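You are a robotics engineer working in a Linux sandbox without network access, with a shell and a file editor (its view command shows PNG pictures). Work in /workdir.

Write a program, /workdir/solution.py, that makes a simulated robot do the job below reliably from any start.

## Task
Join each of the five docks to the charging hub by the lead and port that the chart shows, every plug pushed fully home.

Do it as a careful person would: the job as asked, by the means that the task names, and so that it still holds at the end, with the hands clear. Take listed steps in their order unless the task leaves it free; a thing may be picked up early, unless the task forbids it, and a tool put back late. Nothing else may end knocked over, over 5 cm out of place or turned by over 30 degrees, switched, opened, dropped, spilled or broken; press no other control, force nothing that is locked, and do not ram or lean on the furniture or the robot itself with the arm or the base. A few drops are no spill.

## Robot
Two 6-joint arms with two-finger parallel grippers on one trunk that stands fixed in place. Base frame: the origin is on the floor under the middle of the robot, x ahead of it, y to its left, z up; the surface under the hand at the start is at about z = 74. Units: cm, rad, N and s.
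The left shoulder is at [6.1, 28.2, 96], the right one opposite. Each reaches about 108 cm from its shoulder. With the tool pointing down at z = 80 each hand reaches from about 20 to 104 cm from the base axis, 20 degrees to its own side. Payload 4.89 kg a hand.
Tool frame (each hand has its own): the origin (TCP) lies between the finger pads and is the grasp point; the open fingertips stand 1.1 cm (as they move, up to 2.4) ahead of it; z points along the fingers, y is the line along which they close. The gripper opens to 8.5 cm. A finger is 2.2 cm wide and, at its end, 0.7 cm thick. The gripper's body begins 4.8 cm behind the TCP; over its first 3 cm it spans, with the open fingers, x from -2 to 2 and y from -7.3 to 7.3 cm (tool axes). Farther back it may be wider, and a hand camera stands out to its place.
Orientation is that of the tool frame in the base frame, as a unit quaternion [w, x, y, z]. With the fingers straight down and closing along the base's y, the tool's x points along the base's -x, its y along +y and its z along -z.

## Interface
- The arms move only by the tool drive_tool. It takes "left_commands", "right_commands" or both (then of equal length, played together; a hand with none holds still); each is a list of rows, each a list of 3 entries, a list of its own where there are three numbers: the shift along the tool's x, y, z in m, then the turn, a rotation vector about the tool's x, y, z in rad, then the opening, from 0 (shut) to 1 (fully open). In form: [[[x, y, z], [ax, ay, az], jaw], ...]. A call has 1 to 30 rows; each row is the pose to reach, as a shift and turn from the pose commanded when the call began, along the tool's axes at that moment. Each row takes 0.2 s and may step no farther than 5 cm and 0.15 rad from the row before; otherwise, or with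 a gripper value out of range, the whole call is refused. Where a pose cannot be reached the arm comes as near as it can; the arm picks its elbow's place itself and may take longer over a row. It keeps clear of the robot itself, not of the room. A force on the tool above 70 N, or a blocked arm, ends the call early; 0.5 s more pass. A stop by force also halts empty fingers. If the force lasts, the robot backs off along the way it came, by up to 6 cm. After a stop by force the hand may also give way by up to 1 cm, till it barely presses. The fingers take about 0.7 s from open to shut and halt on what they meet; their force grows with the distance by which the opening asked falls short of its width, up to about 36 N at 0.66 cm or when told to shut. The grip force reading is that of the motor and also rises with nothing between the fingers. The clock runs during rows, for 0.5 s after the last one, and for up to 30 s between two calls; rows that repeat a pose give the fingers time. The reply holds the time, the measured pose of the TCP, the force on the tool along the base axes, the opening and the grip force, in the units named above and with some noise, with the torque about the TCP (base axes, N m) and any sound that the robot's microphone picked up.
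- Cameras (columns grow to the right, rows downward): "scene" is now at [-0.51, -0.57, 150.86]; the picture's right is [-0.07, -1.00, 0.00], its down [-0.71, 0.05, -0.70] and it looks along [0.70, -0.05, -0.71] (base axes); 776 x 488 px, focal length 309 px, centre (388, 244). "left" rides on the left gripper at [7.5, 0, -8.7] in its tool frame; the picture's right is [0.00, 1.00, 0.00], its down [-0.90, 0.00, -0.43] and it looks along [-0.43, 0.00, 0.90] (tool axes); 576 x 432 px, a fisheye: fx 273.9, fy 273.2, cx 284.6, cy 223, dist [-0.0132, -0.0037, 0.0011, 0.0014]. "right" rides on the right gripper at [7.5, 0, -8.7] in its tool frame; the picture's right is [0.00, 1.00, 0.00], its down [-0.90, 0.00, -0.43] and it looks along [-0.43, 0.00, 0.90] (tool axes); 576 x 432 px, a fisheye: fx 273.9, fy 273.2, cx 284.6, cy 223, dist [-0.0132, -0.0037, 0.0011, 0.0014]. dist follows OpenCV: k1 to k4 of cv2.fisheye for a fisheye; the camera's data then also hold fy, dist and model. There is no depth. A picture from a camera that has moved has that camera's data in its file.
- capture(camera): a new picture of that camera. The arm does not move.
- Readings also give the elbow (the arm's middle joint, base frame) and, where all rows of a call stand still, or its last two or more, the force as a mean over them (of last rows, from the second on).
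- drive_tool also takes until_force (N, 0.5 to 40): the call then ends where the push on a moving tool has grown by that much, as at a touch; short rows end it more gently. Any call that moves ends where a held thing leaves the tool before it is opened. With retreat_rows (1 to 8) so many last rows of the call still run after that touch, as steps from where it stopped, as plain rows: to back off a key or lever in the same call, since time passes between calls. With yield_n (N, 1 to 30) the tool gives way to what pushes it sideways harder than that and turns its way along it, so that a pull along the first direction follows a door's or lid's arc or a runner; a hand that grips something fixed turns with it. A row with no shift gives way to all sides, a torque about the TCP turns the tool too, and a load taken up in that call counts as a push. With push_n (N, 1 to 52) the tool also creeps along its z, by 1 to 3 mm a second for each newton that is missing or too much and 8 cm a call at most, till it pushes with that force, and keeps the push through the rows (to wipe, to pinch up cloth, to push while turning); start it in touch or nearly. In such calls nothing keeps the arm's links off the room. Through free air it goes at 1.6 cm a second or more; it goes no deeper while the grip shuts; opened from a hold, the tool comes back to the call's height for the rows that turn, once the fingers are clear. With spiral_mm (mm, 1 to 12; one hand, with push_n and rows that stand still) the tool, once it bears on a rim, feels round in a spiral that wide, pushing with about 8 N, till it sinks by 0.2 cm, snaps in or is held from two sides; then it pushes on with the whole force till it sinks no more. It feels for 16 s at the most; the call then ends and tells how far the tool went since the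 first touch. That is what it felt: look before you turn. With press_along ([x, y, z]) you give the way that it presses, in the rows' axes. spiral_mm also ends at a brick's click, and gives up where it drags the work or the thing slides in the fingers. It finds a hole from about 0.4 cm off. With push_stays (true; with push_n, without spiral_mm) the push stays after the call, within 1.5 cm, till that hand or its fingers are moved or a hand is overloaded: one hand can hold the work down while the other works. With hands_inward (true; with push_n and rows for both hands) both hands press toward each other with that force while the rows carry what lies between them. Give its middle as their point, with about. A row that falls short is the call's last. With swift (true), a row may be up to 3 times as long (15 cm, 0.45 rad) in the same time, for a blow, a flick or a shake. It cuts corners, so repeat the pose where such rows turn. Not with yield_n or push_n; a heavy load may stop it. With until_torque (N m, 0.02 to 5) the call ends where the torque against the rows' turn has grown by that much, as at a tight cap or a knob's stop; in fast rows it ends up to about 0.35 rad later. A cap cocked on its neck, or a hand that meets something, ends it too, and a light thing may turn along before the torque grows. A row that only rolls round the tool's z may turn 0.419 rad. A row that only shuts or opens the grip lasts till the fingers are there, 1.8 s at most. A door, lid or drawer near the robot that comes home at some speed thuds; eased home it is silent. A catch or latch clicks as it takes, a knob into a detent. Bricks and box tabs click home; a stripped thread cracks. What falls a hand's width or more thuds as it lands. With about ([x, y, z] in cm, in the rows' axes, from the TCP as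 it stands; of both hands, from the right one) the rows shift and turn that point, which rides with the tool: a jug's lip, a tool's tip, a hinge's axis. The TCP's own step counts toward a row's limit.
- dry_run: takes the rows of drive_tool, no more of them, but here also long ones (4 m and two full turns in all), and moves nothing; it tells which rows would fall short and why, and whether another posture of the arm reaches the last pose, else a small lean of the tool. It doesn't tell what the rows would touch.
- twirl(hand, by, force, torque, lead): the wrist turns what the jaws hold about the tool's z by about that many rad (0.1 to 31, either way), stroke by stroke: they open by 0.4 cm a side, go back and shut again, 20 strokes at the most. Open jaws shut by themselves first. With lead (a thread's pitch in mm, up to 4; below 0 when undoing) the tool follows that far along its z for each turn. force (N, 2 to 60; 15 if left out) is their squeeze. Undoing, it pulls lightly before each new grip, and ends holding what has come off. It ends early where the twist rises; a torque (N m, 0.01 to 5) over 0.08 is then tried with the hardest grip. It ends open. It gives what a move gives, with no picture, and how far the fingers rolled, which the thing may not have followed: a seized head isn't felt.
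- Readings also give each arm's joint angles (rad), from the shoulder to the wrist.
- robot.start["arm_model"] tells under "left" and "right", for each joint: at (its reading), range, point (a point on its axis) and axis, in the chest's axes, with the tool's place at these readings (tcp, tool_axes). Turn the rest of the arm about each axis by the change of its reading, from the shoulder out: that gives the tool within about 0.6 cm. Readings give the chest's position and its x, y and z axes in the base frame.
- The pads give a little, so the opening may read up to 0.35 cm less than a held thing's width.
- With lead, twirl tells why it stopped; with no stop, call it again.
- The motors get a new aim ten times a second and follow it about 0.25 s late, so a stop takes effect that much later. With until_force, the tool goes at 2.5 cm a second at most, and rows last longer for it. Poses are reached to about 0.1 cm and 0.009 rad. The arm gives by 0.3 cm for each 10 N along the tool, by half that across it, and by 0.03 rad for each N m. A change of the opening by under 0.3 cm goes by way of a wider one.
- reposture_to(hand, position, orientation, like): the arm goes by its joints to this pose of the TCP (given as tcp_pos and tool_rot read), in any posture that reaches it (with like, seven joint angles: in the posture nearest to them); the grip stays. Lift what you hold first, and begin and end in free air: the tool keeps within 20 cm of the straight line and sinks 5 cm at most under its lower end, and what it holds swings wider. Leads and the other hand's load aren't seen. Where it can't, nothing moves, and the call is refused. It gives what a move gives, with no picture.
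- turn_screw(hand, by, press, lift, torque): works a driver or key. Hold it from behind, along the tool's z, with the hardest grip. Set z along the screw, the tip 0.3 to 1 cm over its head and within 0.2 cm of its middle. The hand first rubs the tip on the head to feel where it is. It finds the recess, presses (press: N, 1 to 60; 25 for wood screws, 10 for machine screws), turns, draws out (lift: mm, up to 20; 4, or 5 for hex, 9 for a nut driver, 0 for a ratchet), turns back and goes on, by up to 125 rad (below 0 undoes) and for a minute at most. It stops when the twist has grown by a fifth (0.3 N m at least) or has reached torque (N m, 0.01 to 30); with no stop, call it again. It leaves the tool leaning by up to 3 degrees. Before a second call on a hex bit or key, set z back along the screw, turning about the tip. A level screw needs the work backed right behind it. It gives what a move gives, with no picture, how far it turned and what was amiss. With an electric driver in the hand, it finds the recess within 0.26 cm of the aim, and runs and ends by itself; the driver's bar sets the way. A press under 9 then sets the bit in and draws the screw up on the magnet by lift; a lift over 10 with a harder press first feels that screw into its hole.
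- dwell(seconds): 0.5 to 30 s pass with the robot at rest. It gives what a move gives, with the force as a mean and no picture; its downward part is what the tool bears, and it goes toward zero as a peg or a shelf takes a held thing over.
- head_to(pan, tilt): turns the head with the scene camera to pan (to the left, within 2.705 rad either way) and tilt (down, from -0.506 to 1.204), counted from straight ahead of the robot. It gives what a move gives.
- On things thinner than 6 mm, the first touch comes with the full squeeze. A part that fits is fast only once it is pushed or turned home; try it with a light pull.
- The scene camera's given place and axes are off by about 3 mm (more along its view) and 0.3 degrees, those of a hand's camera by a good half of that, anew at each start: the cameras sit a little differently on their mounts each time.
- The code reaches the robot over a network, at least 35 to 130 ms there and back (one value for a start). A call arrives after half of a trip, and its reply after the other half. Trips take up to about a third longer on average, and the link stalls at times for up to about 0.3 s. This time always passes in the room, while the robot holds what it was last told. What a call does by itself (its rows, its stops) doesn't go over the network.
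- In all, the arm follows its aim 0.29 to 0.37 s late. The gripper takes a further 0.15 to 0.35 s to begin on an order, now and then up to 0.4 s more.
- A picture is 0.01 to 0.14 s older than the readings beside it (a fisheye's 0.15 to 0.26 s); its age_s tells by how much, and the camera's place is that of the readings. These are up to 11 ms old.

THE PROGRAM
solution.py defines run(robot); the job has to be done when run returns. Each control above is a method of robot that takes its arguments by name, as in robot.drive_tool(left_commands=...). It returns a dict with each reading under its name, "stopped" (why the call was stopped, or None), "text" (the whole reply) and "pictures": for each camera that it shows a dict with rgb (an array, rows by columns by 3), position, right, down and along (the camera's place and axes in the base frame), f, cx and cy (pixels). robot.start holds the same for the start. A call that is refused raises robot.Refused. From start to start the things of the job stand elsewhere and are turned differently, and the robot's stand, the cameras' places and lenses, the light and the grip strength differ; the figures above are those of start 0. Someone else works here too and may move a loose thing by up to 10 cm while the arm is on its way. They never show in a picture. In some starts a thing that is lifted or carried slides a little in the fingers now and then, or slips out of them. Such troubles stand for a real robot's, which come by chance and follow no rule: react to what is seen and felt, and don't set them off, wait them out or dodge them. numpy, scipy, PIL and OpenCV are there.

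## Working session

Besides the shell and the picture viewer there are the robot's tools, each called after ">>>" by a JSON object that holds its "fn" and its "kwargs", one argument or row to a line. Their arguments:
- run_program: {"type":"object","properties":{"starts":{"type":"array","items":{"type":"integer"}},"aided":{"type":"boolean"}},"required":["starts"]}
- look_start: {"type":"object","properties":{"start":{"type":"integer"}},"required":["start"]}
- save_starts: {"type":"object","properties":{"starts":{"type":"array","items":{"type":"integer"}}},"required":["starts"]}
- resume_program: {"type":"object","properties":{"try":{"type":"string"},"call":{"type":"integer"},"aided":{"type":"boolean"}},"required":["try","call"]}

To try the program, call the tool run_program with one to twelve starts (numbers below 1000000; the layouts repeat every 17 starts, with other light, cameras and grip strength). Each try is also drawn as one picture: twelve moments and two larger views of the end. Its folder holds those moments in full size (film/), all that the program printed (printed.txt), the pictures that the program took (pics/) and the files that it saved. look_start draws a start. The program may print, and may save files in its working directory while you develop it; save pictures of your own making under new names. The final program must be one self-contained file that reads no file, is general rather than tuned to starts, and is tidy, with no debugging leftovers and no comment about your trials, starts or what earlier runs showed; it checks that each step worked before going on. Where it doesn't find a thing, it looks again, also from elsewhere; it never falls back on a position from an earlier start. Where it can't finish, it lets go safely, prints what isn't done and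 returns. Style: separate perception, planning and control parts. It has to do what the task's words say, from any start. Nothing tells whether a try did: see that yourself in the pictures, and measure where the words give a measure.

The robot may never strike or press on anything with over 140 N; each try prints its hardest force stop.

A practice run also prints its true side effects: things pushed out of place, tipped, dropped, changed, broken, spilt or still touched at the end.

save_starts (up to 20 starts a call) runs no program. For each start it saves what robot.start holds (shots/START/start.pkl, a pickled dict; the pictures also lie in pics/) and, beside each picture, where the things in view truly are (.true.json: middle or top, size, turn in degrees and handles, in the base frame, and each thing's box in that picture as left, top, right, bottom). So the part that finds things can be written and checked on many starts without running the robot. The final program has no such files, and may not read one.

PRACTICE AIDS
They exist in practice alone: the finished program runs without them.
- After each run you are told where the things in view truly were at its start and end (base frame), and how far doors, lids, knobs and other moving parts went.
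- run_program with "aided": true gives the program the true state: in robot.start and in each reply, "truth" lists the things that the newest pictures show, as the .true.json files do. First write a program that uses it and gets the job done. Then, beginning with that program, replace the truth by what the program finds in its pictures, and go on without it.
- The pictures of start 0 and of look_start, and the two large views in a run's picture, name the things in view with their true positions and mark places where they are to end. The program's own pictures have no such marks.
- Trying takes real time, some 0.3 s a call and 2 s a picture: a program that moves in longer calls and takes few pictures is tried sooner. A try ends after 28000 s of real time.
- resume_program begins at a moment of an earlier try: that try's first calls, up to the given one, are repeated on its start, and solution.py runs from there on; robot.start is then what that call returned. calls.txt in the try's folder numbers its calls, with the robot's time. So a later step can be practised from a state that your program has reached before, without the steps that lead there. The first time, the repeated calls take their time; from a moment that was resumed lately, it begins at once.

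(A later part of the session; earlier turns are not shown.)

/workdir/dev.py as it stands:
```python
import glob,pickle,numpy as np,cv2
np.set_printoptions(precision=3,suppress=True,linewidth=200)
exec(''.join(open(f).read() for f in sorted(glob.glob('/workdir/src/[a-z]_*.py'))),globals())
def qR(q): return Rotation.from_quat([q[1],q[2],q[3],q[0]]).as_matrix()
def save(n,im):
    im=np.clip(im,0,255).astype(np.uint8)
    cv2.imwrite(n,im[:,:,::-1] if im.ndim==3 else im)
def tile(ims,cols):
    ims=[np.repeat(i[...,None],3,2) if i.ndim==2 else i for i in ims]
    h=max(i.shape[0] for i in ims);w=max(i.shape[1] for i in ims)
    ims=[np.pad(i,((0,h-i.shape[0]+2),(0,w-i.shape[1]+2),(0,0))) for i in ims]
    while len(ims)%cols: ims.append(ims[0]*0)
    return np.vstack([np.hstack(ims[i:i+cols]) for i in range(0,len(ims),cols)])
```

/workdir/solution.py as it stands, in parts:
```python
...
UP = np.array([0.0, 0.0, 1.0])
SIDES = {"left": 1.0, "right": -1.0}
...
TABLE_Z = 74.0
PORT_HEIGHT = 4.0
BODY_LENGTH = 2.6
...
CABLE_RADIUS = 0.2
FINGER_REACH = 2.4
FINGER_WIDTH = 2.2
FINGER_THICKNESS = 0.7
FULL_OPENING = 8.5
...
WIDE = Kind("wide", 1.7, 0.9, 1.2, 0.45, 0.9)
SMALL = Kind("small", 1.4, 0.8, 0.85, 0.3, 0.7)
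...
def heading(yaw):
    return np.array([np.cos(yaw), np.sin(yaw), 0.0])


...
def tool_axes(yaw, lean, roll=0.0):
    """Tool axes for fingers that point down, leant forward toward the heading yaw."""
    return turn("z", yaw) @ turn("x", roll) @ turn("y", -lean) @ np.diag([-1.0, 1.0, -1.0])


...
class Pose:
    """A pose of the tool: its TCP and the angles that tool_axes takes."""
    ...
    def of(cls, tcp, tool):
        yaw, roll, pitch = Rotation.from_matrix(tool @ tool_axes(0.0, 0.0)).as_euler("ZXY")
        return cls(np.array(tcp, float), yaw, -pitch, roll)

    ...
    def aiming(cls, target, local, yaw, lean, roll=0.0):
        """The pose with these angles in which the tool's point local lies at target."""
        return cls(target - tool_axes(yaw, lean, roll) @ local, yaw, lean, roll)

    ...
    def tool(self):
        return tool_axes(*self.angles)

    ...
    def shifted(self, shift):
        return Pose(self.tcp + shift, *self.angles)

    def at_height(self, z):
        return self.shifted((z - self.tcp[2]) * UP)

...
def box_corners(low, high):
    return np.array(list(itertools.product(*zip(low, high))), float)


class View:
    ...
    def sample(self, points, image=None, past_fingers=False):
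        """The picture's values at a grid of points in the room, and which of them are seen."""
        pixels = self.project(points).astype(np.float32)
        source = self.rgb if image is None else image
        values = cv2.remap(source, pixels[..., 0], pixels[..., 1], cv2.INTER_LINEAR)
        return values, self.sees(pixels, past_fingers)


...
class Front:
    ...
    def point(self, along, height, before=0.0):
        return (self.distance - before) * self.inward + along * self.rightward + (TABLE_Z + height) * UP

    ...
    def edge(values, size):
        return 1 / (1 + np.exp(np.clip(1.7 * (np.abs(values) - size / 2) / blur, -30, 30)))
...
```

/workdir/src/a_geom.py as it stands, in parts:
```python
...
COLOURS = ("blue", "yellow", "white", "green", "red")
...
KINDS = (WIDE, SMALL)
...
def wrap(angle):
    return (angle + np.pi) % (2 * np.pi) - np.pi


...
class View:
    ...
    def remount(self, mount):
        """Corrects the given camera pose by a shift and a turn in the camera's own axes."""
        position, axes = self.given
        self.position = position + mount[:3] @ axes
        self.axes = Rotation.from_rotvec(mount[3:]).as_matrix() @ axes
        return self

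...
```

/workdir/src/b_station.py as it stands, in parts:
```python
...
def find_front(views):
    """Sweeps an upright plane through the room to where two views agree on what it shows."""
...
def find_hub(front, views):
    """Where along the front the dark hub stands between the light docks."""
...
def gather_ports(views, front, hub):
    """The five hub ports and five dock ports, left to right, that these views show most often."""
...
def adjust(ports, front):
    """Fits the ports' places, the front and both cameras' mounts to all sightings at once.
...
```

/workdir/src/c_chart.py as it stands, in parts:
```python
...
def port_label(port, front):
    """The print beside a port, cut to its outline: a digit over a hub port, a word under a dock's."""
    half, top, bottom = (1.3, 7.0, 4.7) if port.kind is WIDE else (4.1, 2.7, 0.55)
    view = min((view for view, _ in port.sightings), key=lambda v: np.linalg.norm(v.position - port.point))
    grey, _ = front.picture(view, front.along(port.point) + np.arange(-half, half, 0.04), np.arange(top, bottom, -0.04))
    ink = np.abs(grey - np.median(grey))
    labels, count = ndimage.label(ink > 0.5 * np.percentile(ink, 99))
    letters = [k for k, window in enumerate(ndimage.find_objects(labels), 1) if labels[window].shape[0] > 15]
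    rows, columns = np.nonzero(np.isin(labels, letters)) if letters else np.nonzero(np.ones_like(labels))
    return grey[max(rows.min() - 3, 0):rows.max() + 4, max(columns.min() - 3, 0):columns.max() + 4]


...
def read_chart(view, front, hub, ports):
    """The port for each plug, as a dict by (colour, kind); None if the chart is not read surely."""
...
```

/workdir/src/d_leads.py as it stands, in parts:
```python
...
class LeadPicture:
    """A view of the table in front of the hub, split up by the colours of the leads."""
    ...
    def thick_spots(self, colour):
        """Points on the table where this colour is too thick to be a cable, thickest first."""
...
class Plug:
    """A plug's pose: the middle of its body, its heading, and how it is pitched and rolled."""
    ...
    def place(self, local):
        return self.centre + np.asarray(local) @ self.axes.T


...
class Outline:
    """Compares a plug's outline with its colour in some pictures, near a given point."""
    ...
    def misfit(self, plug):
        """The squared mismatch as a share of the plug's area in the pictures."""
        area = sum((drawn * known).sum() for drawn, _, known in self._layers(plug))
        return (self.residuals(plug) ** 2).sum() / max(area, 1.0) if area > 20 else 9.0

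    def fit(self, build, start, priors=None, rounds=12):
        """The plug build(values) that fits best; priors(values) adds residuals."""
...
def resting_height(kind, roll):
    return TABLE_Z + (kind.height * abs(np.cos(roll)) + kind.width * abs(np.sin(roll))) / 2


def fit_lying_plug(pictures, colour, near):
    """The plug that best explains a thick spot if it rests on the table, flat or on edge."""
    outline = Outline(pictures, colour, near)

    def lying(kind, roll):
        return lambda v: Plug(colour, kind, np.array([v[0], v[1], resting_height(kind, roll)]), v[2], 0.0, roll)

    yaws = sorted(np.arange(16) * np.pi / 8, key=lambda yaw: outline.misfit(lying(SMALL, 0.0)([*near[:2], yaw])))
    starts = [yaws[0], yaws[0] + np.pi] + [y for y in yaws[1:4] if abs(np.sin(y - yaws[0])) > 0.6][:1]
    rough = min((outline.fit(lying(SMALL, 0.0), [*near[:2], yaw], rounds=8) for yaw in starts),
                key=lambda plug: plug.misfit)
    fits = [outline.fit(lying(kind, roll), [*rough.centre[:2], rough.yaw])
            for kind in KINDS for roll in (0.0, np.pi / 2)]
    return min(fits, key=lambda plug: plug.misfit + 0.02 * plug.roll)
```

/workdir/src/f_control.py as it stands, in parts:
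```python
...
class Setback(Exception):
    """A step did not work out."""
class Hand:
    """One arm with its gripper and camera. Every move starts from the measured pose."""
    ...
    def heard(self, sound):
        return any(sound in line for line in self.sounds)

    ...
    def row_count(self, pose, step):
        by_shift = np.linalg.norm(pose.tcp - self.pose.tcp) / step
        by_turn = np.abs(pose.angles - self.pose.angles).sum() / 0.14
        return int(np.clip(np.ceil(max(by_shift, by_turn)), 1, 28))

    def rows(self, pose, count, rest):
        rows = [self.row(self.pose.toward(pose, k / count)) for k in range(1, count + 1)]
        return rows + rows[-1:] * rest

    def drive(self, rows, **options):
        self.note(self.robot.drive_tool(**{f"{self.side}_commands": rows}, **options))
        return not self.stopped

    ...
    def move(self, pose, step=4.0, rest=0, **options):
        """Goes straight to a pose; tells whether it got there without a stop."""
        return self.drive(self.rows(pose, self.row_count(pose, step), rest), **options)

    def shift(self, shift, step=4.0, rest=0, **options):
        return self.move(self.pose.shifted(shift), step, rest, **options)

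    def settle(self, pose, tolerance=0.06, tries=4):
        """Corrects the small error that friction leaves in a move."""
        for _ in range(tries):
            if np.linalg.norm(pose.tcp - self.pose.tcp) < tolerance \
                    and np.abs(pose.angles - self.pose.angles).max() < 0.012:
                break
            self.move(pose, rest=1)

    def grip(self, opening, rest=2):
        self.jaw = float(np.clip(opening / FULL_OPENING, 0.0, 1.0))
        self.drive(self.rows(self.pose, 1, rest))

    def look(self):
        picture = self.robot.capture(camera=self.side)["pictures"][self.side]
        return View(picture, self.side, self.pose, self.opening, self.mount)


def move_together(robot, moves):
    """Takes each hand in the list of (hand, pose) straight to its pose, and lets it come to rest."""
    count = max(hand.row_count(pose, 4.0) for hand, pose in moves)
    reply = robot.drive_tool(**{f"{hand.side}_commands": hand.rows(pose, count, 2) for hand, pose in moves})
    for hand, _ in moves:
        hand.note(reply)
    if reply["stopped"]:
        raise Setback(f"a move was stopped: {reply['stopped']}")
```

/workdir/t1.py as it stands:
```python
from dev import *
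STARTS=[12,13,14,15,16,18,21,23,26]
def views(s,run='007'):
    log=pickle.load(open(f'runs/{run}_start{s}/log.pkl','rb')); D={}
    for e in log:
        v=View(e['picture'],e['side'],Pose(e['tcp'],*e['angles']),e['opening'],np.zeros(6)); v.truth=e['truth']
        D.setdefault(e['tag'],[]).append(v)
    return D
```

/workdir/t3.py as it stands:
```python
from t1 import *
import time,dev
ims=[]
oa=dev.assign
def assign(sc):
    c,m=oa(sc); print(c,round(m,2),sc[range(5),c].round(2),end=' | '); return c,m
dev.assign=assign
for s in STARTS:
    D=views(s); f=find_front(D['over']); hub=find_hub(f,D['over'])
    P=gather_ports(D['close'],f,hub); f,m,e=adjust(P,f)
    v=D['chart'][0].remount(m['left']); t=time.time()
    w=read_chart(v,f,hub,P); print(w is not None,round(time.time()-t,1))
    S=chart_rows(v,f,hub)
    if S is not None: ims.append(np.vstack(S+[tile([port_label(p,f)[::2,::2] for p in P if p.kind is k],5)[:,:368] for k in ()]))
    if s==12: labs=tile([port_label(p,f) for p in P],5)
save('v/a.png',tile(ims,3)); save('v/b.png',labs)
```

View /workdir/v/b.png

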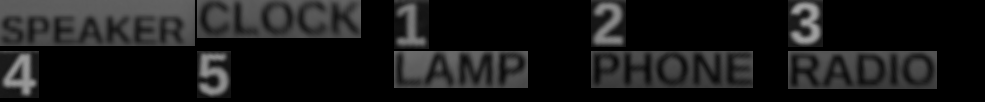

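```bash
cd /workdir && python3 - <<'E'
s=open('src/c_chart.py').read()
s=s.replace("(4.1, 2.7, 0.55)","(4.1, 2.8, 0.4)")
s=s.replace('''    letters = [k for k, window in enumerate(ndimage.find_objects(labels), 1) if labels[window].shape[0] > 15]
''','''    letters = [k for k, window in enumerate(ndimage.find_objects(labels), 1)
               if 15 < labels[window].shape[0] < 50 and k not in labels[:, [0, -1]]]
''')
open('src/c_chart.py','w').write(s)
E
python3 t3.py | cut -c 90-
cat > t2.py <<'E'
from t1 import *
import time
ims=[];errs=[]
for s in STARTS:
    D=views(s); f=find_front(D['over']); hub=find_hub(f,D['over'])
    PP=gather_ports(D['close'],f,hub); f,m,e=adjust(PP,f)
    truth={t['name']:t for vs in D.values() for v in vs for t in v.truth}
    seen=set()
    for v in D['survey']:
        v.remount(m[v.side])
        t=time.time(); P=LeadPicture(v,f); out=[]
        for c in COLOURS:
            for sp in P.thick_spots(c):
                p=fit_lying_plug([P],c,sp)
                tt=min((truth[f'{c} {k.name} plug'] for k in KINDS),key=lambda t:np.linalg.norm(t['centre']-p.centre))
                e=p.centre-tt['centre']; ey=np.degrees(wrap(2*(p.yaw-np.radians(tt['yaw']+90)))/2)
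                dist=np.linalg.norm(p.centre-v.position)
                bad=np.linalg.norm(e)>0.6 or abs(ey)>6 or p.kind.name not in tt['name'] or p.roll>0 or abs(p.yaw)>1.2
                errs.append((dist,p.misfit,ey,bad,*e[:2]))
                if not bad: seen.add(tt['name'])
                if bad: print(s,v.side,c,p.kind.name,tt['name'].split()[1],p.centre[:2].round(0),e[:2].round(1),'yaw',round(ey),round(p.yaw,1),'roll',round(p.roll,1),'mis',round(p.misfit,2),'d',round(dist))
        if s in (13,15,21):
            sh=P.shares; col=dict(blue=(0,0,255),red=(255,0,0),green=(0,255,0),yellow=(255,255,0),white=(255,255,255))
            ims.append(v.rgb[:280]);ims.append((sum(sh[c][...,None]*col[c] for c in COLOURS)+40*P.table[...,None])[:280])
    print(s,'seen',len(seen))
errs=np.array(errs,float); g=errs[errs[:,3]==0]; print(len(errs),time.time()-t,'misfit good',np.percentile(g[:,1],[10,50,90,100]),'sd',g[:,[2,4,5]].std(0),g[:,[2,4,5]].mean(0))
save('v/a.png',tile(ims,4)[:,:])
E
python3 t2.py
```

```text
 | [1 0 2 4 3] 0.28 [0.86 0.77 0.83 0.81 0.34] | True 1.3
 | [1 0 2 4 3] 0.37 [0.87 0.77 0.82 0.82 0.41] | True 1.3
 | [1 0 2 4 3] 0.41 [0.83 0.8  0.85 0.82 0.38] | True 1.2
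 [1 0 2 4 3] 0.7 [0.85 0.8  0.84 0.83 0.82] | True 1.3
 | [1 0 2 4 3] 0.7 [0.87 0.78 0.84 0.85 0.8 ] | True 1.3
| [1 0 2 4 3] 0.31 [0.84 0.71 0.82 0.79 0.37] | True 1.2
 | [1 0 2 4 3] 0.47 [0.83 0.74 0.83 0.83 0.55] | True 1.3
| [1 0 2 4 3] 0.47 [0.84 0.85 0.81 0.82 0.79] | True 1.2
| [1 0 2 4 3] 0.22 [0.83 0.89 0.83 0.82 0.53] | True 1.3
12 left white small wide [ 73. -16.] [ 0.1 -0.5] yaw -3 -0.4 roll 0.0 mis 0.07 d 50
12 left white small small [ 70. -24.] [ 0.3 -0.6] yaw -6 -0.5 roll 0.0 mis 0.28 d 55
12 left white small small [ 70. -24.] [ 0.2 -0.6] yaw -10 -0.6 roll 0.0 mis 0.27 d 55
12 left red small wide [77. -6.] [-0.  -0.1] yaw 0 0.3 roll 0.0 mis 0.05 d 45
12 right yellow small wide [75. 14.] [-0.1  0.1] yaw 3 -0.1 roll 0.0 mis 0.06 d 51
12 right red small wide [77. -6.] [-0.  0.] yaw 1 0.3 roll 0.0 mis 0.05 d 40
12 seen 9
13 left white small wide [60.  9.] [-0.  -0.3] yaw -1 0.6 roll 0.0 mis 0.07 d 39
13 left red small wide [74. 13.] [-0.1 -0. ] yaw -1 0.1 roll 0.0 mis 0.05 d 42
13 right yellow small wide [72. 32.] [-0. -0.] yaw 5 -0.1 roll 0.0 mis 0.09 d 55
13 right red small wide [74. 13.] [0.  0.1] yaw 1 0.1 roll 0.0 mis 0.05 d 43
13 seen 9
14 left yellow small wide [70. 21.] [-0.1 -0. ] yaw 0 0.3 roll 0.0 mis 0.04 d 34
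14 left white small wide [67. -2.] [ 0.1 -0.5] yaw -3 0.0 roll 0.0 mis 0.05 d 42
14 left white small small [ 68. -10.] [ 0.2 -0.6] yaw -6 0.0 roll 0.0 mis 0.09 d 48
14 left white small small [ 68. -10.] [ 0.2 -0.6] yaw -5 0.0 roll 0.0 mis 0.16 d 48
14 left red small wide [73.  5.] [ 0.1 -0.2] yaw -1 0.1 roll 0.0 mis 0.04 d 41
14 right yellow small wide [70. 21.] [0.  0.1] yaw 3 0.4 roll 0.0 mis 0.06 d 53
14 right white small wide [67. -1.] [0.1 0.3] yaw 2 0.1 roll 0.0 mis 0.07 d 38
14 right red small wide [73.  5.] [0.1 0.1] yaw 0 0.1 roll 0.0 mis 0.04 d 44
14 seen 7
15 left white small wide [65. -7.] [-0.  -0.5] yaw -6 0.1 roll 0.0 mis 0.06 d 48
15 left white small small [ 67. -15.] [ 0.2 -0.4] yaw -7 0.1 roll 0.0 mis 0.14 d 54
15 left red small wide [74. 12.] [-0.1  0. ] yaw 1 -0.6 roll 0.0 mis 0.06 d 40
15 right yellow small wide [72. 26.] [-0.1 -0.2] yaw 5 0.3 roll 0.0 mis 0.06 d 54
15 right red small wide [74. 12.] [-0.1 -0. ] yaw 2 -0.5 roll 0.0 mis 0.06 d 45
15 seen 9
16 left white small wide [62.  4.] [ 0.1 -0.4] yaw -4 0.1 roll 0.0 mis 0.05 d 40
16 left red small wide [70.  5.] [-0.  -0.2] yaw -1 0.3 roll 0.0 mis 0.05 d 43
16 right yellow small wide [67. 22.] [-0.1 -0.1] yaw 5 -0.1 roll 0.0 mis 0.06 d 51
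16 right white small wide [62.  5.] [0.1 0.2] yaw 2 0.2 roll 0.0 mis 0.06 d 38
16 right red small wide [70.  6.] [-0.1 -0.1] yaw 1 0.3 roll 0.0 mis 0.05 d 42
16 seen 8
18 left red small wide [69. -6.] [ 0.  -0.1] yaw 0 -0.0 roll 0.0 mis 0.04 d 43
18 right yellow small wide [67. -2.] [ 0.1 -0. ] yaw 1 0.2 roll 0.0 mis 0.05 d 43
18 right red small wide [69. -6.] [0.1 0. ] yaw 1 -0.0 roll 0.0 mis 0.04 d 42
18 seen 9
21 left blue wide wide [56. 30.] [-8.9 -1.8] yaw -65 -1.0 roll 0.0 mis 0.73 d 29
21 left blue wide wide [56. 31.] [-8.9 -1.7] yaw -64 -0.9 roll 0.0 mis 0.73 d 29
21 left white small wide [62. -3.] [ 0.1 -0.7] yaw -5 0.1 roll 0.0 mis 0.04 d 44
21 left white small small [ 63. -11.] [ 0.1 -0.8] yaw -5 0.1 roll 0.0 mis 0.11 d 50
21 left white small small [ 63. -11.] [-0.1 -0.8] yaw -5 0.1 roll 0.0 mis 0.22 d 50
21 left red small wide [71.  9.] [ 0.  -0.2] yaw -2 0.3 roll 0.0 mis 0.04 d 40
21 right blue small wide [56. 31.] [-9.  -1.4] yaw -74 2.0 roll 0.0 mis 0.69 d 54
21 right yellow small wide [71. 23.] [0.1 0. ] yaw 3 0.2 roll 0.0 mis 0.05 d 52
21 right white small wide [62. -2.] [0.2 0.2] yaw 1 0.2 roll 0.0 mis 0.07 d 33
21 right red small wide [71.  9.] [0.1 0.1] yaw 0 0.3 roll 0.0 mis 0.04 d 43
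21 seen 8
23 left white small wide [65.  1.] [ 0.1 -0.6] yaw -6 0.0 roll 0.0 mis 0.07 d 45
23 left white small small [66. -7.] [ 0.2 -0.6] yaw -6 0.0 roll 0.0 mis 0.17 d 52
23 left red small wide [74. 11.] [ 0.1 -0.2] yaw 0 -0.2 roll 0.0 mis 0.04 d 43
23 right white small wide [65.  1.] [0.1 0. ] yaw 1 0.1 roll 0.0 mis 0.07 d 33
23 right red small wide [74. 11.] [ 0.1 -0. ] yaw 1 -0.2 roll 0.0 mis 0.04 d 43
23 seen 8
26 left white small wide [61. -2.] [ 0.1 -0.4] yaw -3 -0.3 roll 0.0 mis 0.07 d 41
26 left red small wide [66.  3.] [-0.  -0.1] yaw -1 0.1 roll 0.0 mis 0.04 d 41
26 right yellow small wide [67. 22.] [0.1 0.1] yaw 4 0.1 roll 0.0 mis 0.07 d 55
26 right yellow small wide [67. 22.] [0.  0.1] yaw 4 0.1 roll 0.0 mis 0.04 d 55
26 right white small wide [61. -1.] [0.1 0.3] yaw 3 -0.2 roll 0.0 mis 0.05 d 37
26 right red small wide [66.  3.] [0.1 0.1] yaw 0 0.1 roll 0.0 mis 0.05 d 42
26 seen 8
168 2.0394294261932373 misfit good [0.024 0.048 0.086 0.181] sd [1.903 0.093 0.14 ] [ 0.143  0.077 -0.031]
```

View /workdir/v/a.png

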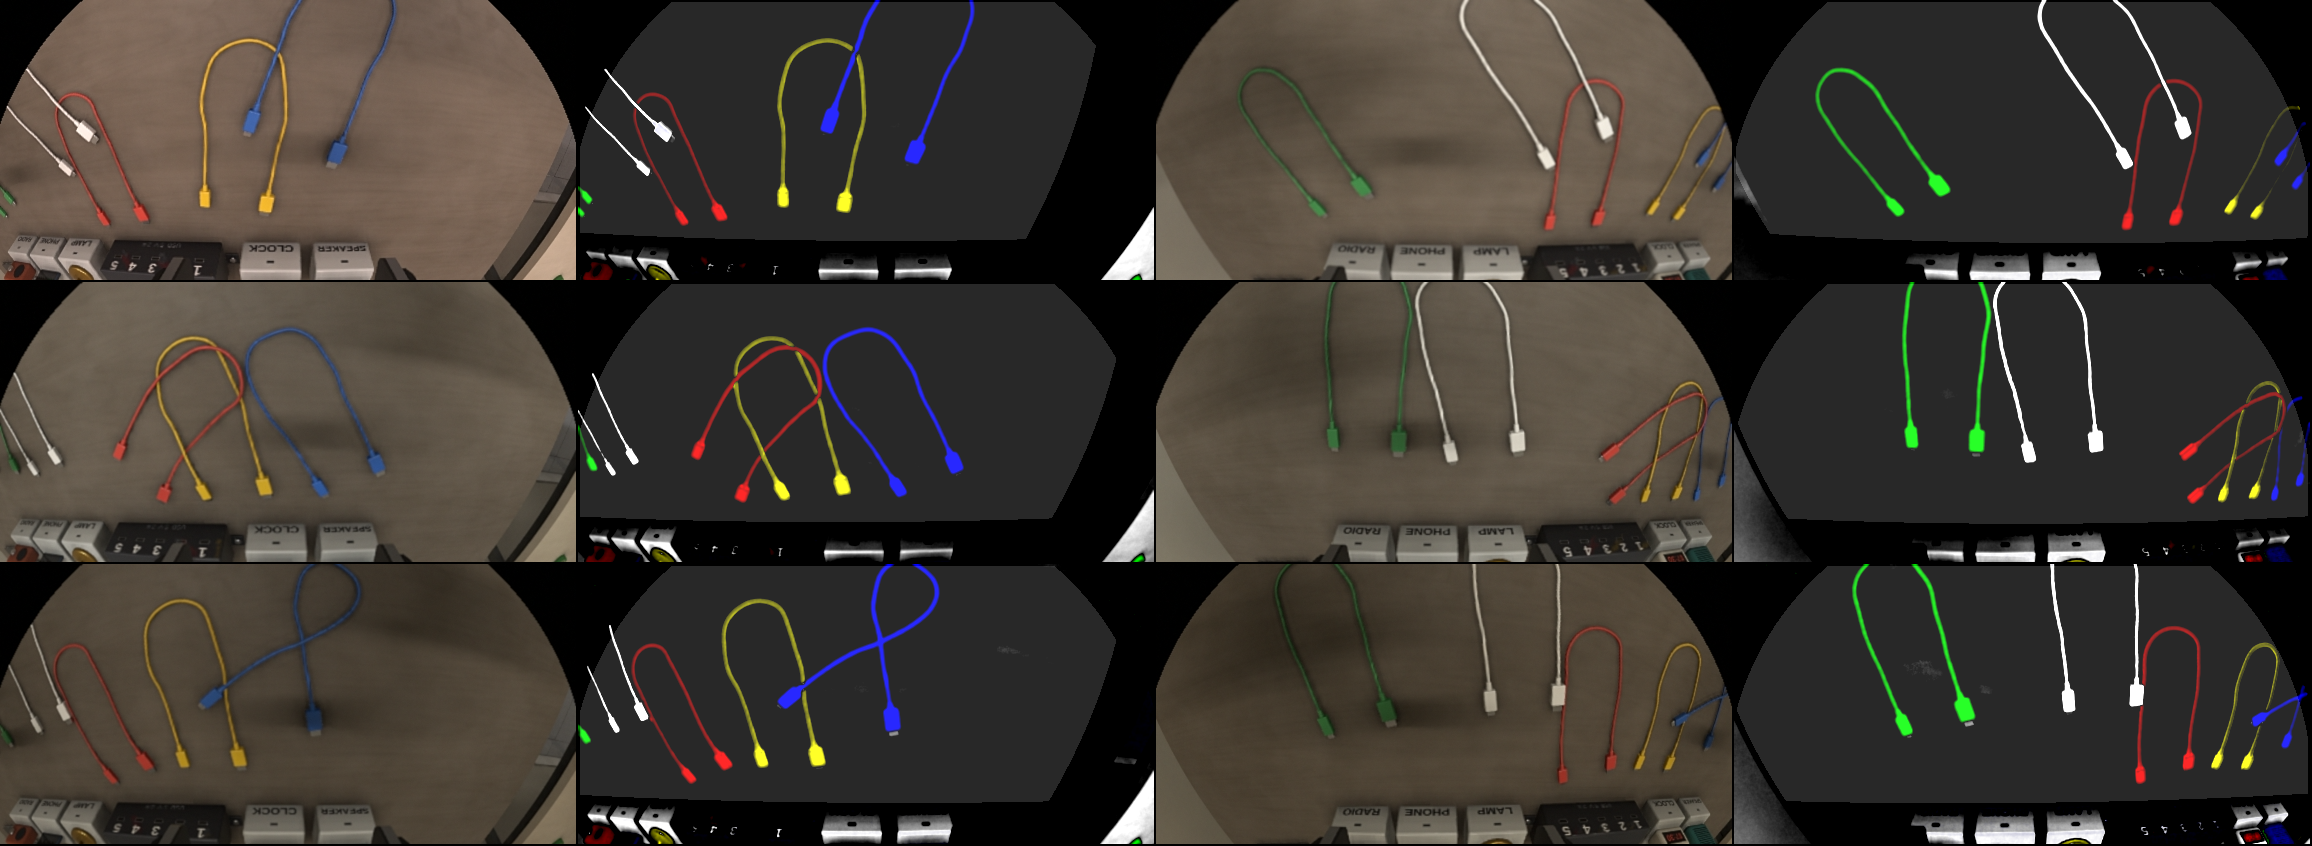

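```bash
cd /workdir && python3 - <<'E'
s=open('src/d_leads.py').read()
a=s.index('def fit_lying_plug')
s=s[:a]+'''def fit_lying_plug(pictures, colour, near, kinds):
    """For each kind, the plug that best explains a thick spot if it rests on the table, flat or on edge."""
    outline = Outline(pictures, colour, near)

    def lying(kind, roll):
        return lambda v: Plug(colour, kind, np.array([v[0], v[1], resting_height(kind, roll)]), v[2], 0.0, roll)

    flat = lying(kinds[-1], 0.0)
    yaws = sorted(np.arange(16) * np.pi / 8, key=lambda yaw: outline.misfit(flat([*near[:2], yaw])))
    starts = [yaws[0], yaws[0] + np.pi] + [y for y in yaws[1:4] if abs(np.sin(y - yaws[0])) > 0.6][:1]
    rough = min((outline.fit(flat, [*near[:2], yaw], rounds=8) for yaw in starts), key=lambda plug: plug.misfit)
    return {kind: min((outline.fit(lying(kind, roll), [*rough.centre[:2], rough.yaw]) for roll in (0.0, np.pi / 2)),
                      key=lambda plug: plug.misfit + 0.02 * plug.roll) for kind in kinds}


def plug_candidates(pictures, colour, kinds, taken):
    """Fits for all spots of this colour that look like a plug and are none of the taken points, best first."""
    spots = [(np.linalg.norm(spot - picture.view.position), spot, picture)
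             for picture in pictures for spot in picture.thick_spots(colour)]
    candidates, tried = [], []
    for _, spot, picture in sorted(spots, key=lambda entry: entry[0]):
        line = (spot - picture.view.position) / np.linalg.norm(spot - picture.view.position)
        if any(np.linalg.norm(np.cross(point - spot, line)) < 2.0 for point in taken + tried):
            continue
        fits = fit_lying_plug([picture], colour, spot, kinds)
        best = min(fits.values(), key=lambda plug: plug.misfit)
        if best.misfit < 0.45:
            candidates.append((best.misfit, fits))
            tried.append(best.centre)
    return [fits for _, fits in sorted(candidates, key=lambda entry: entry[0])]


def loose_plugs(pictures, colour, kinds, taken):
    """The plugs of a lead, of these kinds, that lie on the table."""
    found = plug_candidates(pictures, colour, kinds, taken)[:len(kinds)]
    if len(found) == 2:
        wider, narrower = sorted(found, key=lambda fits: fits[WIDE].misfit - fits[SMALL].misfit)
        return [wider[WIDE], narrower[SMALL]]
    return [min(fits.values(), key=lambda plug: plug.misfit) for fits in found]


def refine_plug(pictures, plug):
    """The plug's full pose from close pictures that show it from different places."""
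    def build(values):
        return Plug(plug.colour, plug.kind, values[:3], *values[3:])

    start = np.array([*plug.centre, plug.yaw, plug.pitch, plug.roll])
    weights = np.array([0.0, 0.0, 4.0, 0.0, 12.0, 6.0])
    return Outline(pictures, plug.colour, plug.centre).fit(build, start, lambda values: (values - start) * weights)


def occupied(pictures, points, colours=COLOURS):
    """For each point, how surely a lead is there: every picture that shows the point has its colour."""
    points = np.asarray(points, float).reshape(1, -1, 3)
    layers = []
    for colour in colours:
        samples = [picture.view.sample(points, picture.shares[colour] * picture.table) for picture in pictures]
        least = np.min([np.where(seen, share, 2.0) for share, seen in samples], axis=0)[0]
        layers.append(np.where(least > 1.5, 0.0, least))
    return np.max(layers, axis=0)
'''
open('src/d_leads.py','w').write(s)
E
cat > src/e_plan.py <<'E'


# ---------------------------------------------------------------------------
# Planning
# ---------------------------------------------------------------------------

GRIP_LEAN = 0.3
HOVER = 7.0
CARRY_HEIGHT = 6.2

HAND_OUTLINE = np.vstack([box_corners([-1.1, -2.4, 0.0], [1.1, 2.4, 2.4]),
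                          box_corners([-1.8, -5.0, -7.8], [1.8, 5.0, -3.0]),
                          box_corners([-3.8, -3.8, -16.0], [3.8, 3.8, -8.5]),
                          box_corners([-5.0, -5.0, -30.0], [5.0, 5.0, -16.0]),
                          box_corners([4.0, -2.5, -13.0], [10.0, 2.5, -7.0])])


def clear_of_front(pose, front, margin=0.3):
    return front.before(pose.place(HAND_OUTLINE)).min() > margin


def park_pose(side):
    return Pose(np.array([45.0, 43.0 * SIDES[side], 100.0]), 0.0, 0.15)


def overview_pose(side, rise=0.0):
    return Pose(np.array([56.0 - rise, 20.0 * SIDES[side], 93.0 + rise]), 0.0, 0.75)


def close_up_pose(front, hub, side, outward, yaw, lean, roll):
    """A pose that looks at the ports so far outward from the hub's middle; mirrored for the right hand."""
    sign = SIDES[side]
    target = front.point(hub - sign * outward, PORT_HEIGHT)
    return Pose.aiming(target, [1.0, 0.0, 12.0], front.yaw + sign * yaw, lean, sign * roll)


def survey_pose(front, hub, side, back=0.0, outward=0.0):
    along = hub + 2.0 - SIDES[side] * (22.0 + outward)
    return Pose(front.point(along, 22.0, 19.0 + back), front.yaw, 0.25)


@dataclass
class Grasp:
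    """Where the tool goes to take a plug, and how wide the fingers are open on the way down."""
    pose: Pose
    opening: float
    width: float

    def swept(self):
        """Points that the fingers pass through as they come down and shut."""
        sides = np.linspace(self.width / 2 + 0.25, self.opening / 2 + FINGER_THICKNESS, 6)
        tips = self.pose.place([[x, sign * y, FINGER_REACH] for x in np.linspace(-1.2, 1.2, 13)
                                for y in sides for sign in (1, -1)])
        points = [np.append(tip[:2], z) for tip in tips for z in TABLE_Z + np.array([0.2, 0.6, 1.1, 1.7, 2.4, 3.2])
                  if z + CABLE_RADIUS > tip[2]]
        return np.array(points)


def grasp_at(plug, lean, forward, floor, gap, reverse=False):
    """A grasp across a plug, with the fingertips' middle so far forward of its middle and their corner at floor."""
    yaw = wrap(plug.yaw + np.pi * reverse)
    pose = Pose.aiming(plug.place([forward, 0.0, 0.0]), [0.0, 0.0, FINGER_REACH], yaw, lean)
    lowest = pose.tcp[2] - FINGER_REACH * np.cos(lean) - FINGER_WIDTH / 2 * abs(np.sin(lean)) - 0.02
    width = plug.kind.width * abs(np.cos(plug.roll)) + plug.kind.height * abs(np.sin(plug.roll))
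    return Grasp(pose.shifted((floor - lowest) * UP), width + 2 * gap, width)


def plugging_grasps(plug):
    """Grasps that are firm enough to push the plug home, best first."""
    if abs(plug.roll) > 0.6 or abs(plug.pitch) > 0.25:
        return []
    floor = max(TABLE_Z + 0.12, plug.centre[2] - plug.kind.height / 2)
    return [grasp_at(plug, GRIP_LEAN - plug.pitch, forward, floor, gap)
            for forward in (-0.2, 0.1) for gap in (0.55, 0.3)]


def obstruction(pictures, grasp):
    return float(np.sort(occupied(pictures, grasp.swept()))[-3])


@dataclass
class Hold:
    """How a plug sits in the fingers: its middle in the tool's frame, and the lean that makes it level."""
    colour: str
    kind: Kind
    centre: np.ndarray
    lean: float

    @property
    def key(self):
        return self.colour, self.kind

    @property
    def tip(self):
        forward = tool_axes(0.0, self.lean).T @ heading(0.0)
        return self.centre + (BODY_LENGTH / 2 + self.kind.shell_length) * forward

    def plug(self, pose):
        return Plug(self.colour, self.kind, pose.place(self.centre), pose.yaw, self.lean - pose.lean, pose.roll)

    def facing(self, port, front, before, above=0.0):
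        """The pose that holds the plug's tip so far before and above a port's mouth."""
        return Pose.aiming(port.point - before * front.inward + above * UP, self.tip, front.yaw, self.lean)


def urgency(plug, port, partner_in, front, blocked):
    """Lower for a plug that is better taken now.

    Plugs near the front would get buried under the finished leads, a short way disturbs the
    lead's other end least, and a lead that has been begun is best finished at once.
    """
    way = abs(front.along(port.point) - front.along(plug.centre))
    return 30.0 * blocked + 0.8 * min(front.before(plug.centre), 14.0) + (-5.0 if partner_in else 0.4 * way)
E
cat > src/g_job.py <<'E'


# ---------------------------------------------------------------------------
# The job
# ---------------------------------------------------------------------------

class Job:
    def __init__(self, robot):
        self.robot = robot
        self.hands = {side: Hand(robot, side) for side in SIDES}
        self.front = self.hub = None
        self.ports = []
        self.wiring = {}
        self.seated = set()
        self.setbacks = {}

    def pose_both(self, pose_of):
        move_together(self.robot, [(hand, pose_of(side)) for side, hand in self.hands.items()])

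    def pose_one(self, hand, pose):
        """Takes one hand to a pose while the other makes room."""
        self.pose_both(lambda side: pose if side == hand.side else park_pose(side))

    def look_both(self):
        return [hand.look() for hand in self.hands.values()]

    # Finding the ports and reading the chart

    def find_station(self):
        for rise in (0.0, 4.0, 8.0):
            self.pose_both(lambda side: overview_pose(side, rise))
            views = self.look_both()
            self.front = find_front(views)
            if self.front is not None:
                self.hub = find_hub(self.front, views)
                return
        raise Setback("the hub and the docks were not found")

    def measure_ports(self):
        views = []
        for farther in (0.0, 8.0, -5.0):
            for outward, *angles in ((30.0, 0.0, 0.75, 0.0), (19.0, -0.45, 0.55, 0.2)):
                self.pose_both(lambda side: close_up_pose(self.front, self.hub, side, outward + farther, *angles))
                views += self.look_both()
            for hand in self.hands.values():
                for outward, *angles in ((13.0, 0.45, 0.85, -0.2), (1.0, -0.1, 0.65, 0.0)):
                    self.pose_one(hand, close_up_pose(self.front, self.hub, hand.side, outward + farther / 2, *angles))
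                    views.append(hand.look())
                self.pose_one(hand, overview_pose(hand.side))
            self.ports = gather_ports(views, self.front, self.hub)
            if len(self.ports) == 2 * len(COLOURS) and min(len(port.sightings) for port in self.ports) > 1:
                front, mounts, misses = adjust(self.ports, self.front)
                if np.percentile(misses, 90) < 1.5:
                    self.front = front
                    for side, hand in self.hands.items():
                        hand.mount = mounts[side]
                    return
        raise Setback("not all of the ports were found")

    def read_wiring(self):
        hand = self.hands["left" if self.hub < 0 else "right"]
        for aside, height, before in ((0, 32, 13), (6, 36, 11), (-8, 30, 15), (12, 33, 17), (0, 34, 22)):
            self.pose_one(hand, Pose(self.front.point(self.hub + aside, height, before), self.front.yaw, 1.15))
            self.wiring = read_chart(hand.look(), self.front, self.hub, self.ports) or {}
            if self.wiring:
                self.pose_one(hand, survey_pose(self.front, self.hub, hand.side))
                return
        raise Setback("the chart could not be read")

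    # Choosing a plug

    def open_kinds(self, colour):
        return [kind for kind in KINDS if (colour, kind) not in self.seated]

    def seated_points(self, colour):
        return [port.point - BODY_LENGTH / 2 * self.front.inward
                for key, port in self.wiring.items() if key in self.seated and key[0] == colour]

    def survey(self):
        """Pictures of the table, and the loose plugs in them."""
        for back, outward in ((0.0, 0.0), (12.0, 0.0), (4.0, 14.0), (-6.0, -8.0)):
            self.pose_both(lambda side: survey_pose(self.front, self.hub, side, back, outward))
            pictures = [LeadPicture(view, self.front) for view in self.look_both()]
            plugs = [plug for colour in COLOURS if self.open_kinds(colour)
                     for plug in loose_plugs(pictures, colour, self.open_kinds(colour), self.seated_points(colour))]
            if plugs:
                return pictures, plugs
        raise Setback("no loose plug is in sight")

    def choose(self, pictures, plugs):
        def cost(plug):
            grasps = [g for g in plugging_grasps(plug) if clear_of_front(g.pose, self.front)]
            blocked = min((obstruction(pictures, grasp) for grasp in grasps), default=1.0) > 0.4
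            partner_in = len(self.open_kinds(plug.colour)) == 1
            return (urgency(plug, self.wiring[plug.key], partner_in, self.front, blocked)
                    + 12.0 * self.setbacks.get(plug.key, 0))
        return min(plugs, key=cost)

    def hand_for(self, plug):
        port = self.wiring[plug.key]
        sides = sorted(SIDES, key=lambda side: -SIDES[side] * (plug.centre[1] + port.point[1]))
        return self.hands[sides[0]]

    # Taking a plug

    def inspect(self, hand, plug):
        """Looks at a plug from close by, from two places; returns the pictures and its pose."""
        over = grasp_at(plug, GRIP_LEAN, -0.2, TABLE_Z + HOVER, 0.55).pose
        hand.jaw = 3.0 / FULL_OPENING
        aside = over.shifted(over.tool[:, 1] * 8.0 * SIDES[hand.side] - 2.0 * self.front.inward)
        self.pose_one(hand, aside)
        pictures = [LeadPicture(hand.look(), self.front)]
        self.pose_one(hand, over)
        pictures.append(LeadPicture(hand.look(), self.front))
        kinds = self.open_kinds(plug.colour)
        near = [fits for fits in plug_candidates(pictures[1:], plug.colour, kinds, self.seated_points(plug.colour))
                if np.linalg.norm(fits[kinds[0]].centre - plug.centre) < 2.5]
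        if not near:
            raise Setback(f"the {plug.colour} plug is no longer where it was")
        fits = [refine_plug(pictures, fit) for fit in near[0].values()]
        return pictures, min(fits, key=lambda fit: fit.misfit)

    def take(self, hand, plug, grasp):
        hand.jaw = grasp.opening / FULL_OPENING
        above = grasp.pose.shifted(1.5 * UP)
        if not hand.move(above, step=2.0, rest=2, until_force=6):
            raise Setback("the fingers met something over the plug")
        hand.settle(above, 0.1)
        hand.move(grasp.pose.shifted(0.15 * UP), step=0.5, rest=1, until_force=5)
        for _ in range(3):
            if hand.stopped or np.linalg.norm(hand.pose.tcp - grasp.pose.tcp) < 0.07:
                break
            hand.move(grasp.pose, step=0.2, rest=1, until_force=5)
        hand.grip(0.0, rest=4)
        kind = min(KINDS, key=lambda k: abs(k.width - hand.opening))
        if abs(kind.width - hand.opening) > 0.13:
            raise Setback(f"the fingers did not shut on the {plug.colour} plug alone")
        centre = hand.pose.tool.T @ (plug.centre - hand.pose.tcp) * [1, 0, 1]
        return Hold(plug.colour, kind, centre, hand.pose.lean + plug.pitch)

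    def carry(self, hand, hold, pose):
        if not hand.move(pose, step=2.0, until_force=7):
            raise Setback(f"the {hold.colour} lead caught on the way")
        if abs(hand.opening - hold.kind.width) > 0.25:
            raise Setback(f"the {hold.colour} plug slipped out")

    def bring(self, hand, hold, port):
        lifted = hand.pose.shifted((TABLE_Z + CARRY_HEIGHT - hold.plug(hand.pose).centre[2]) * UP)
        self.carry(hand, hold, lifted.shifted(-max(0.0, 6.0 - self.front.before(lifted.tcp)) * self.front.inward))
        self.carry(hand, hold, hold.facing(port, self.front, 2.0, CARRY_HEIGHT - PORT_HEIGHT))
        self.carry(hand, hold, hold.facing(port, self.front, 1.2))
        hand.settle(hold.facing(port, self.front, 0.8), 0.1)

    # Plugging in

    def depth(self, hand, hold, port):
        return (hand.pose.place(hold.tip) - port.point) @ self.front.inward

    def insert(self, hand, hold, port):
        inward = self.front.inward
        for above in (0.0, 0.2, -0.2, 0.4, -0.4):
            hand.settle(hold.facing(port, self.front, 0.3, above), 0.04, 6)
            hand.sounds.clear()
            hand.shift(1.8 * inward, step=0.15, until_force=18)
            if hand.heard("snap") or self.depth(hand, hold, port) > 0.6 * hold.kind.shell_length:
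                break
            hand.move(hold.facing(port, self.front, 0.6, above))
        else:
            raise Setback(f"the {hold.colour} plug did not go into its port")
        hand.drive(hand.rows(hand.pose, 1, 2))
        missing = 22.0 + hand.force @ inward
        if missing > 2.0:
            hand.shift(0.8 * inward, step=0.1, until_force=missing)

    def let_go(self, hand, hold):
        hand.grip(hold.kind.width + 0.9, rest=4)
        hand.move(hand.pose.shifted(2.0 * UP - 0.6 * self.front.inward), step=1.0, until_force=8)
        hand.move(hand.pose.shifted(6.0 * UP - 3.0 * self.front.inward), rest=3)

    def put_down(self, hand):
        hand.move(hand.pose.shifted(-max(0.0, 8.0 - self.front.before(hand.pose.tcp)) * self.front.inward),
                  step=2.0, until_force=7)
        hand.move(hand.pose.at_height(TABLE_Z + 2.85), step=1.0, until_force=5)
        hand.grip(3.0, rest=4)
        hand.shift(8.0 * UP)

    def connect(self, plug):
        hand = self.hand_for(plug)
        try:
            pictures, plug = self.inspect(hand, plug)
            grasps = [g for g in plugging_grasps(plug) if clear_of_front(g.pose, self.front)]
            if not grasps:
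                raise Setback("no grasp")
            grasp = min(grasps, key=lambda g: max(obstruction(pictures, g), 0.3))
            hold = self.take(hand, plug, grasp)
            port = self.wiring[hold.key]
            hand.look()
            self.bring(hand, hold, port)
            hand.look()
            self.insert(hand, hold, port)
            hand.look()
            self.let_go(hand, hold)
            hand.look()
            self.seated.add(hold.key)
        finally:
            if hand.jaw == 0.0:
                self.put_down(hand)
            hand.move(hand.pose.at_height(TABLE_Z + 16.0).shifted(-2.0 * self.front.inward))
            hand.jaw = 1.0

    def work(self):
        self.find_station()
        self.measure_ports()
        self.read_wiring()
        for _ in range(16):
            if len(self.seated) == len(self.wiring):
                break
            plug = self.choose(*self.survey())
            try:
                self.connect(plug)
            except Setback as setback:
                print(setback)
                self.setbacks[plug.key] = self.setbacks.get(plug.key, 0) + 1
        self.pose_both(lambda side: survey_pose(self.front, self.hub, side))
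        self.look_both()
        self.pose_both(park_pose)


def run(robot):
    Job(robot).work()
E
sed -i 's/hand.rows(pose, count, 2) for hand, pose in moves/hand.rows(pose, count, 4) for hand, pose in moves/; s/by_turn)), 1, 28))/by_turn)), 1, 26))/' src/f_control.py
cat > zz_debug.py <<'E'


# ===== debug wrapper (not part of the final program) =====
import pickle as _pk, functools as _ft, time as _tm
np.set_printoptions(precision=2,suppress=True,linewidth=250)
_LOG=open('log.txt','w'); _VIEWS=[]; _S=dict(n=0,t=0,truth={},depth=0,job=None,tag='')
def _w(*a): print(' '*_S['depth']+' '.join(str(x) for x in a),file=_LOG,flush=True)
def _f(x):
    if isinstance(x,Plug): return f'Plug({x.colour} {x.kind.name} {x.centre} y{x.yaw:.2f} p{x.pitch:.2f} r{x.roll:.2f} m{x.misfit:.2f})'
    if isinstance(x,Hold): return f'Hold({x.colour} {x.kind.name} {x.centre} l{x.lean:.3f})'
    if isinstance(x,Pose): return f'Pose({x.tcp} {x.angles})'
    if isinstance(x,Grasp): return f'Grasp({_f(x.pose)} o{x.opening:.2f})'
    if isinstance(x,Hand): return x.side
    if isinstance(x,Port): return f'Port{x.point}'
    if isinstance(x,(LeadPicture,View,Job,Front)): return '.'
    if isinstance(x,(list,tuple)): return '['+' '.join(_f(y) for y in x)+']'
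    if isinstance(x,(float,np.floating)): return f'{x:.2f}'
    return str(x)
class _Robot:
    def __init__(s,r): s.r=r; s.start=r.start
    def __getattr__(s,name):
        def call(**kw):
            o=getattr(s.r,name)(**kw); _S['n']+=1; _S['t']=o.get('t',_S['t']); _S['o']=o
            for t in o.get('truth') or []: _S['truth'][t['name']]=t
            if name=='drive_tool':
                sides=[k for k in SIDES if k+'_commands' in kw]
                opts={k:v for k,v in kw.items() if not k.endswith('commands')}
                extra=[l for l in o['text'].split('\n') if not l.startswith(('left','right','chest','head','t:'))]
                if len(sides)==1 or extra:
                    k=sides[0]; P=Pose.of(o[k+'_tcp_pos'],Rotation.from_quat(np.roll(o[k+'_tool_rot'],-1)).as_matrix())
                    _w(f"#{_S['n']} t{o['t']} {k[0]} n{len(kw[k+'_commands'])}",_f(P),'F',np.array(o.get(k+'_mean force') or o[k+'_force']).round(1),'w',o[k+'_gripper_width'],_f(list(opts.values())) if opts else '',' '.join(extra)[:160])
            return o
        return call
_look=Hand.look
def _look2(self):
    v=_look(self); o=_S['o']; j=_S['job']
    _VIEWS.append(dict(n=_S['n'],tag=_S['tag'],side=self.side,tcp=v.pose.tcp,angles=v.pose.angles,opening=v.opening,mount=self.mount,picture={k:x for k,x in o['pictures'][self.side].items() if k!='rgb'},truth=o.get('truth'),front=j.front and (j.front.distance,j.front.yaw)))
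    t=''
    if self.jaw==0 and o.get('truth'):
        c=min((t for t in o['truth'] if 'plug' in t['name']),key=lambda t:np.linalg.norm(t['centre']-v.pose.tcp),default=None)
        if c: t=f"TRUE {c['name']} {c['centre']} local {v.pose.tool.T@(c['centre']-v.pose.tcp)}"
    _w(f"#{_S['n']} look{len(_VIEWS)-1} {self.side}",t); return v
Hand.look=_look2
def _trace(owner,name,quiet=False):
    f=getattr(owner,name) if owner else globals()[name]
    @_ft.wraps(f)
    def g(*a,**k):
        if isinstance(a[0],Job): _S['job']=a[0]
        old=_S['tag']; _S['tag']=name
        if not quiet: _w('>',name,_f(a[1:] if owner else a)[:260])
        _S['depth']+=1
        try: r=f(*a,**k)
        except Exception as e: _w('!!',name,repr(e)); raise
        finally: _S['depth']-=1; _S['tag']=old
        if r is not None:
            _w('<',name,_f(r))
            p=r[1] if isinstance(r,tuple) and len(r)>1 else None
            if isinstance(p,Plug) and _S['truth']:
                t=_S['truth'].get(f'{p.colour} {p.kind.name} plug'); _w('  TRUE',t and (t['centre'],round(float(wrap(np.radians(t['yaw']+90))),2)))
        return r
    setattr(owner,name,g) if owner else globals().__setitem__(name,g)
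for _n in [n for n in vars(Job) if not n.startswith('_') and n not in ('pose_both','pose_one','look_both','open_kinds','seated_points','carry','depth','choose')]:
    if callable(getattr(Job,_n)): _trace(Job,_n)
_adj=adjust
def adjust(ports,front):
    r=_adj(ports,front); _w('adjust',r[0],np.percentile(r[2],[50,90,100]),[p.point for p in ports][4]); return r
_run=run
def run(robot):
    try: _run(_Robot(robot))
    finally:
        j=_S['job']
        _pk.dump(dict(views=_VIEWS,hub=j.hub,wiring={(k[0],k[1].name):p.point for k,p in j.wiring.items()}),open('log.pkl','wb'))
        print('seated',len(j.seated))
E
cat > build.sh <<'E'
#!/bin/bash
cd /workdir
if [ "$1" = final ]; then cat src/[a-z]_*.py > solution.py; else cat src/[a-z]_*.py zz_debug.py > solution.py; fi
python3 -m pyflakes solution.py 2>/dev/null | grep -v "redefinition of unused" ; python3 -m py_compile solution.py
E
chmod +x build.sh; ./build.sh
```

```text
(no output)
```

>>> {"fn": "run_program", "kwargs": {
  "starts": [0],
  "aided": true
}}

```text
start 0: the program ran to its end; ended at 654 s after 405 calls; force stops 0; side effects: none; picture: runs/008_start0/film.png
truly, at the start (base frame, cm): yellow lead middle [61.5, 6.0, 74.2]; yellow wide plug middle [69.6, 15.5, 74.4], turned -59.0 degrees; yellow small plug middle [73.6, 8.6, 74.4], turned -59.0 degrees; blue lead middle [67.0, 28.8, 74.2]; blue wide plug middle [78.2, 34.3, 74.4], turned -82.0 degrees; blue small plug middle [79.1, 26.3, 74.4], turned -82.0 degrees; white lead middle [61.7, -20.5, 74.2]; white wide plug middle [70.3, -11.4, 74.4], turned -62.0 degrees; white small plug middle [74.0, -18.4, 74.4], turned -62.0 degrees; red lead middle [66.4, -5.2, 74.2]; red wide plug middle [77.1, 1.3, 74.4], turned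 -77.0 degrees; red small plug middle [78.8, -6.5, 74.4], turned -77.0 degrees; green lead middle [63.7, -32.7, 74.2]; green wide plug middle [74.8, -26.8, 74.4], turned -80.0 degrees; green small plug middle [76.0, -34.7, 74.4], turned -80.0 degrees
truly, at the end (base frame, cm): yellow lead middle [70.0, 19.3, 75.0]; yellow wide plug middle [81.5, 14.6, 74.7], turned -105.0 degrees; yellow small plug middle [78.1, 16.0, 74.4], turned -87.0 degrees; blue lead middle [73.6, 19.4, 76.0]; blue wide plug middle [83.7, 12.2, 78.0], turned -90.0 degrees; blue small plug middle [83.6, 22.5, 78.0], turned -90.0 degrees; white lead middle [72.6, -4.2, 75.9]; white wide plug middle [83.7, 5.0, 77.9], turned -89.0 degrees; white small plug middle [83.6, -12.5, 78.0], turned -90.0 degrees; red lead middle [71.7, -6.7, 75.3]; red wide plug middle [83.7, -2.2, 78.0], turned -90.0 degrees; red small plug middle [81.7, -14.2, 74.4], turned -93.0 degrees; green lead middle [76.4, -15.5, 76.9]; green wide plug middle [83.7, 1.4, 78.0], turned -90.0 degrees; green small plug middle [83.6, -32.5, 78.0], turned -90.0 degrees
the yellow lead caught on the way
the yellow lead caught on the way
no grasp
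the white lead caught on the way
the yellow plug is no longer where it was
the yellow plug is no longer where it was
the yellow plug is no longer where it was
seated 9
```

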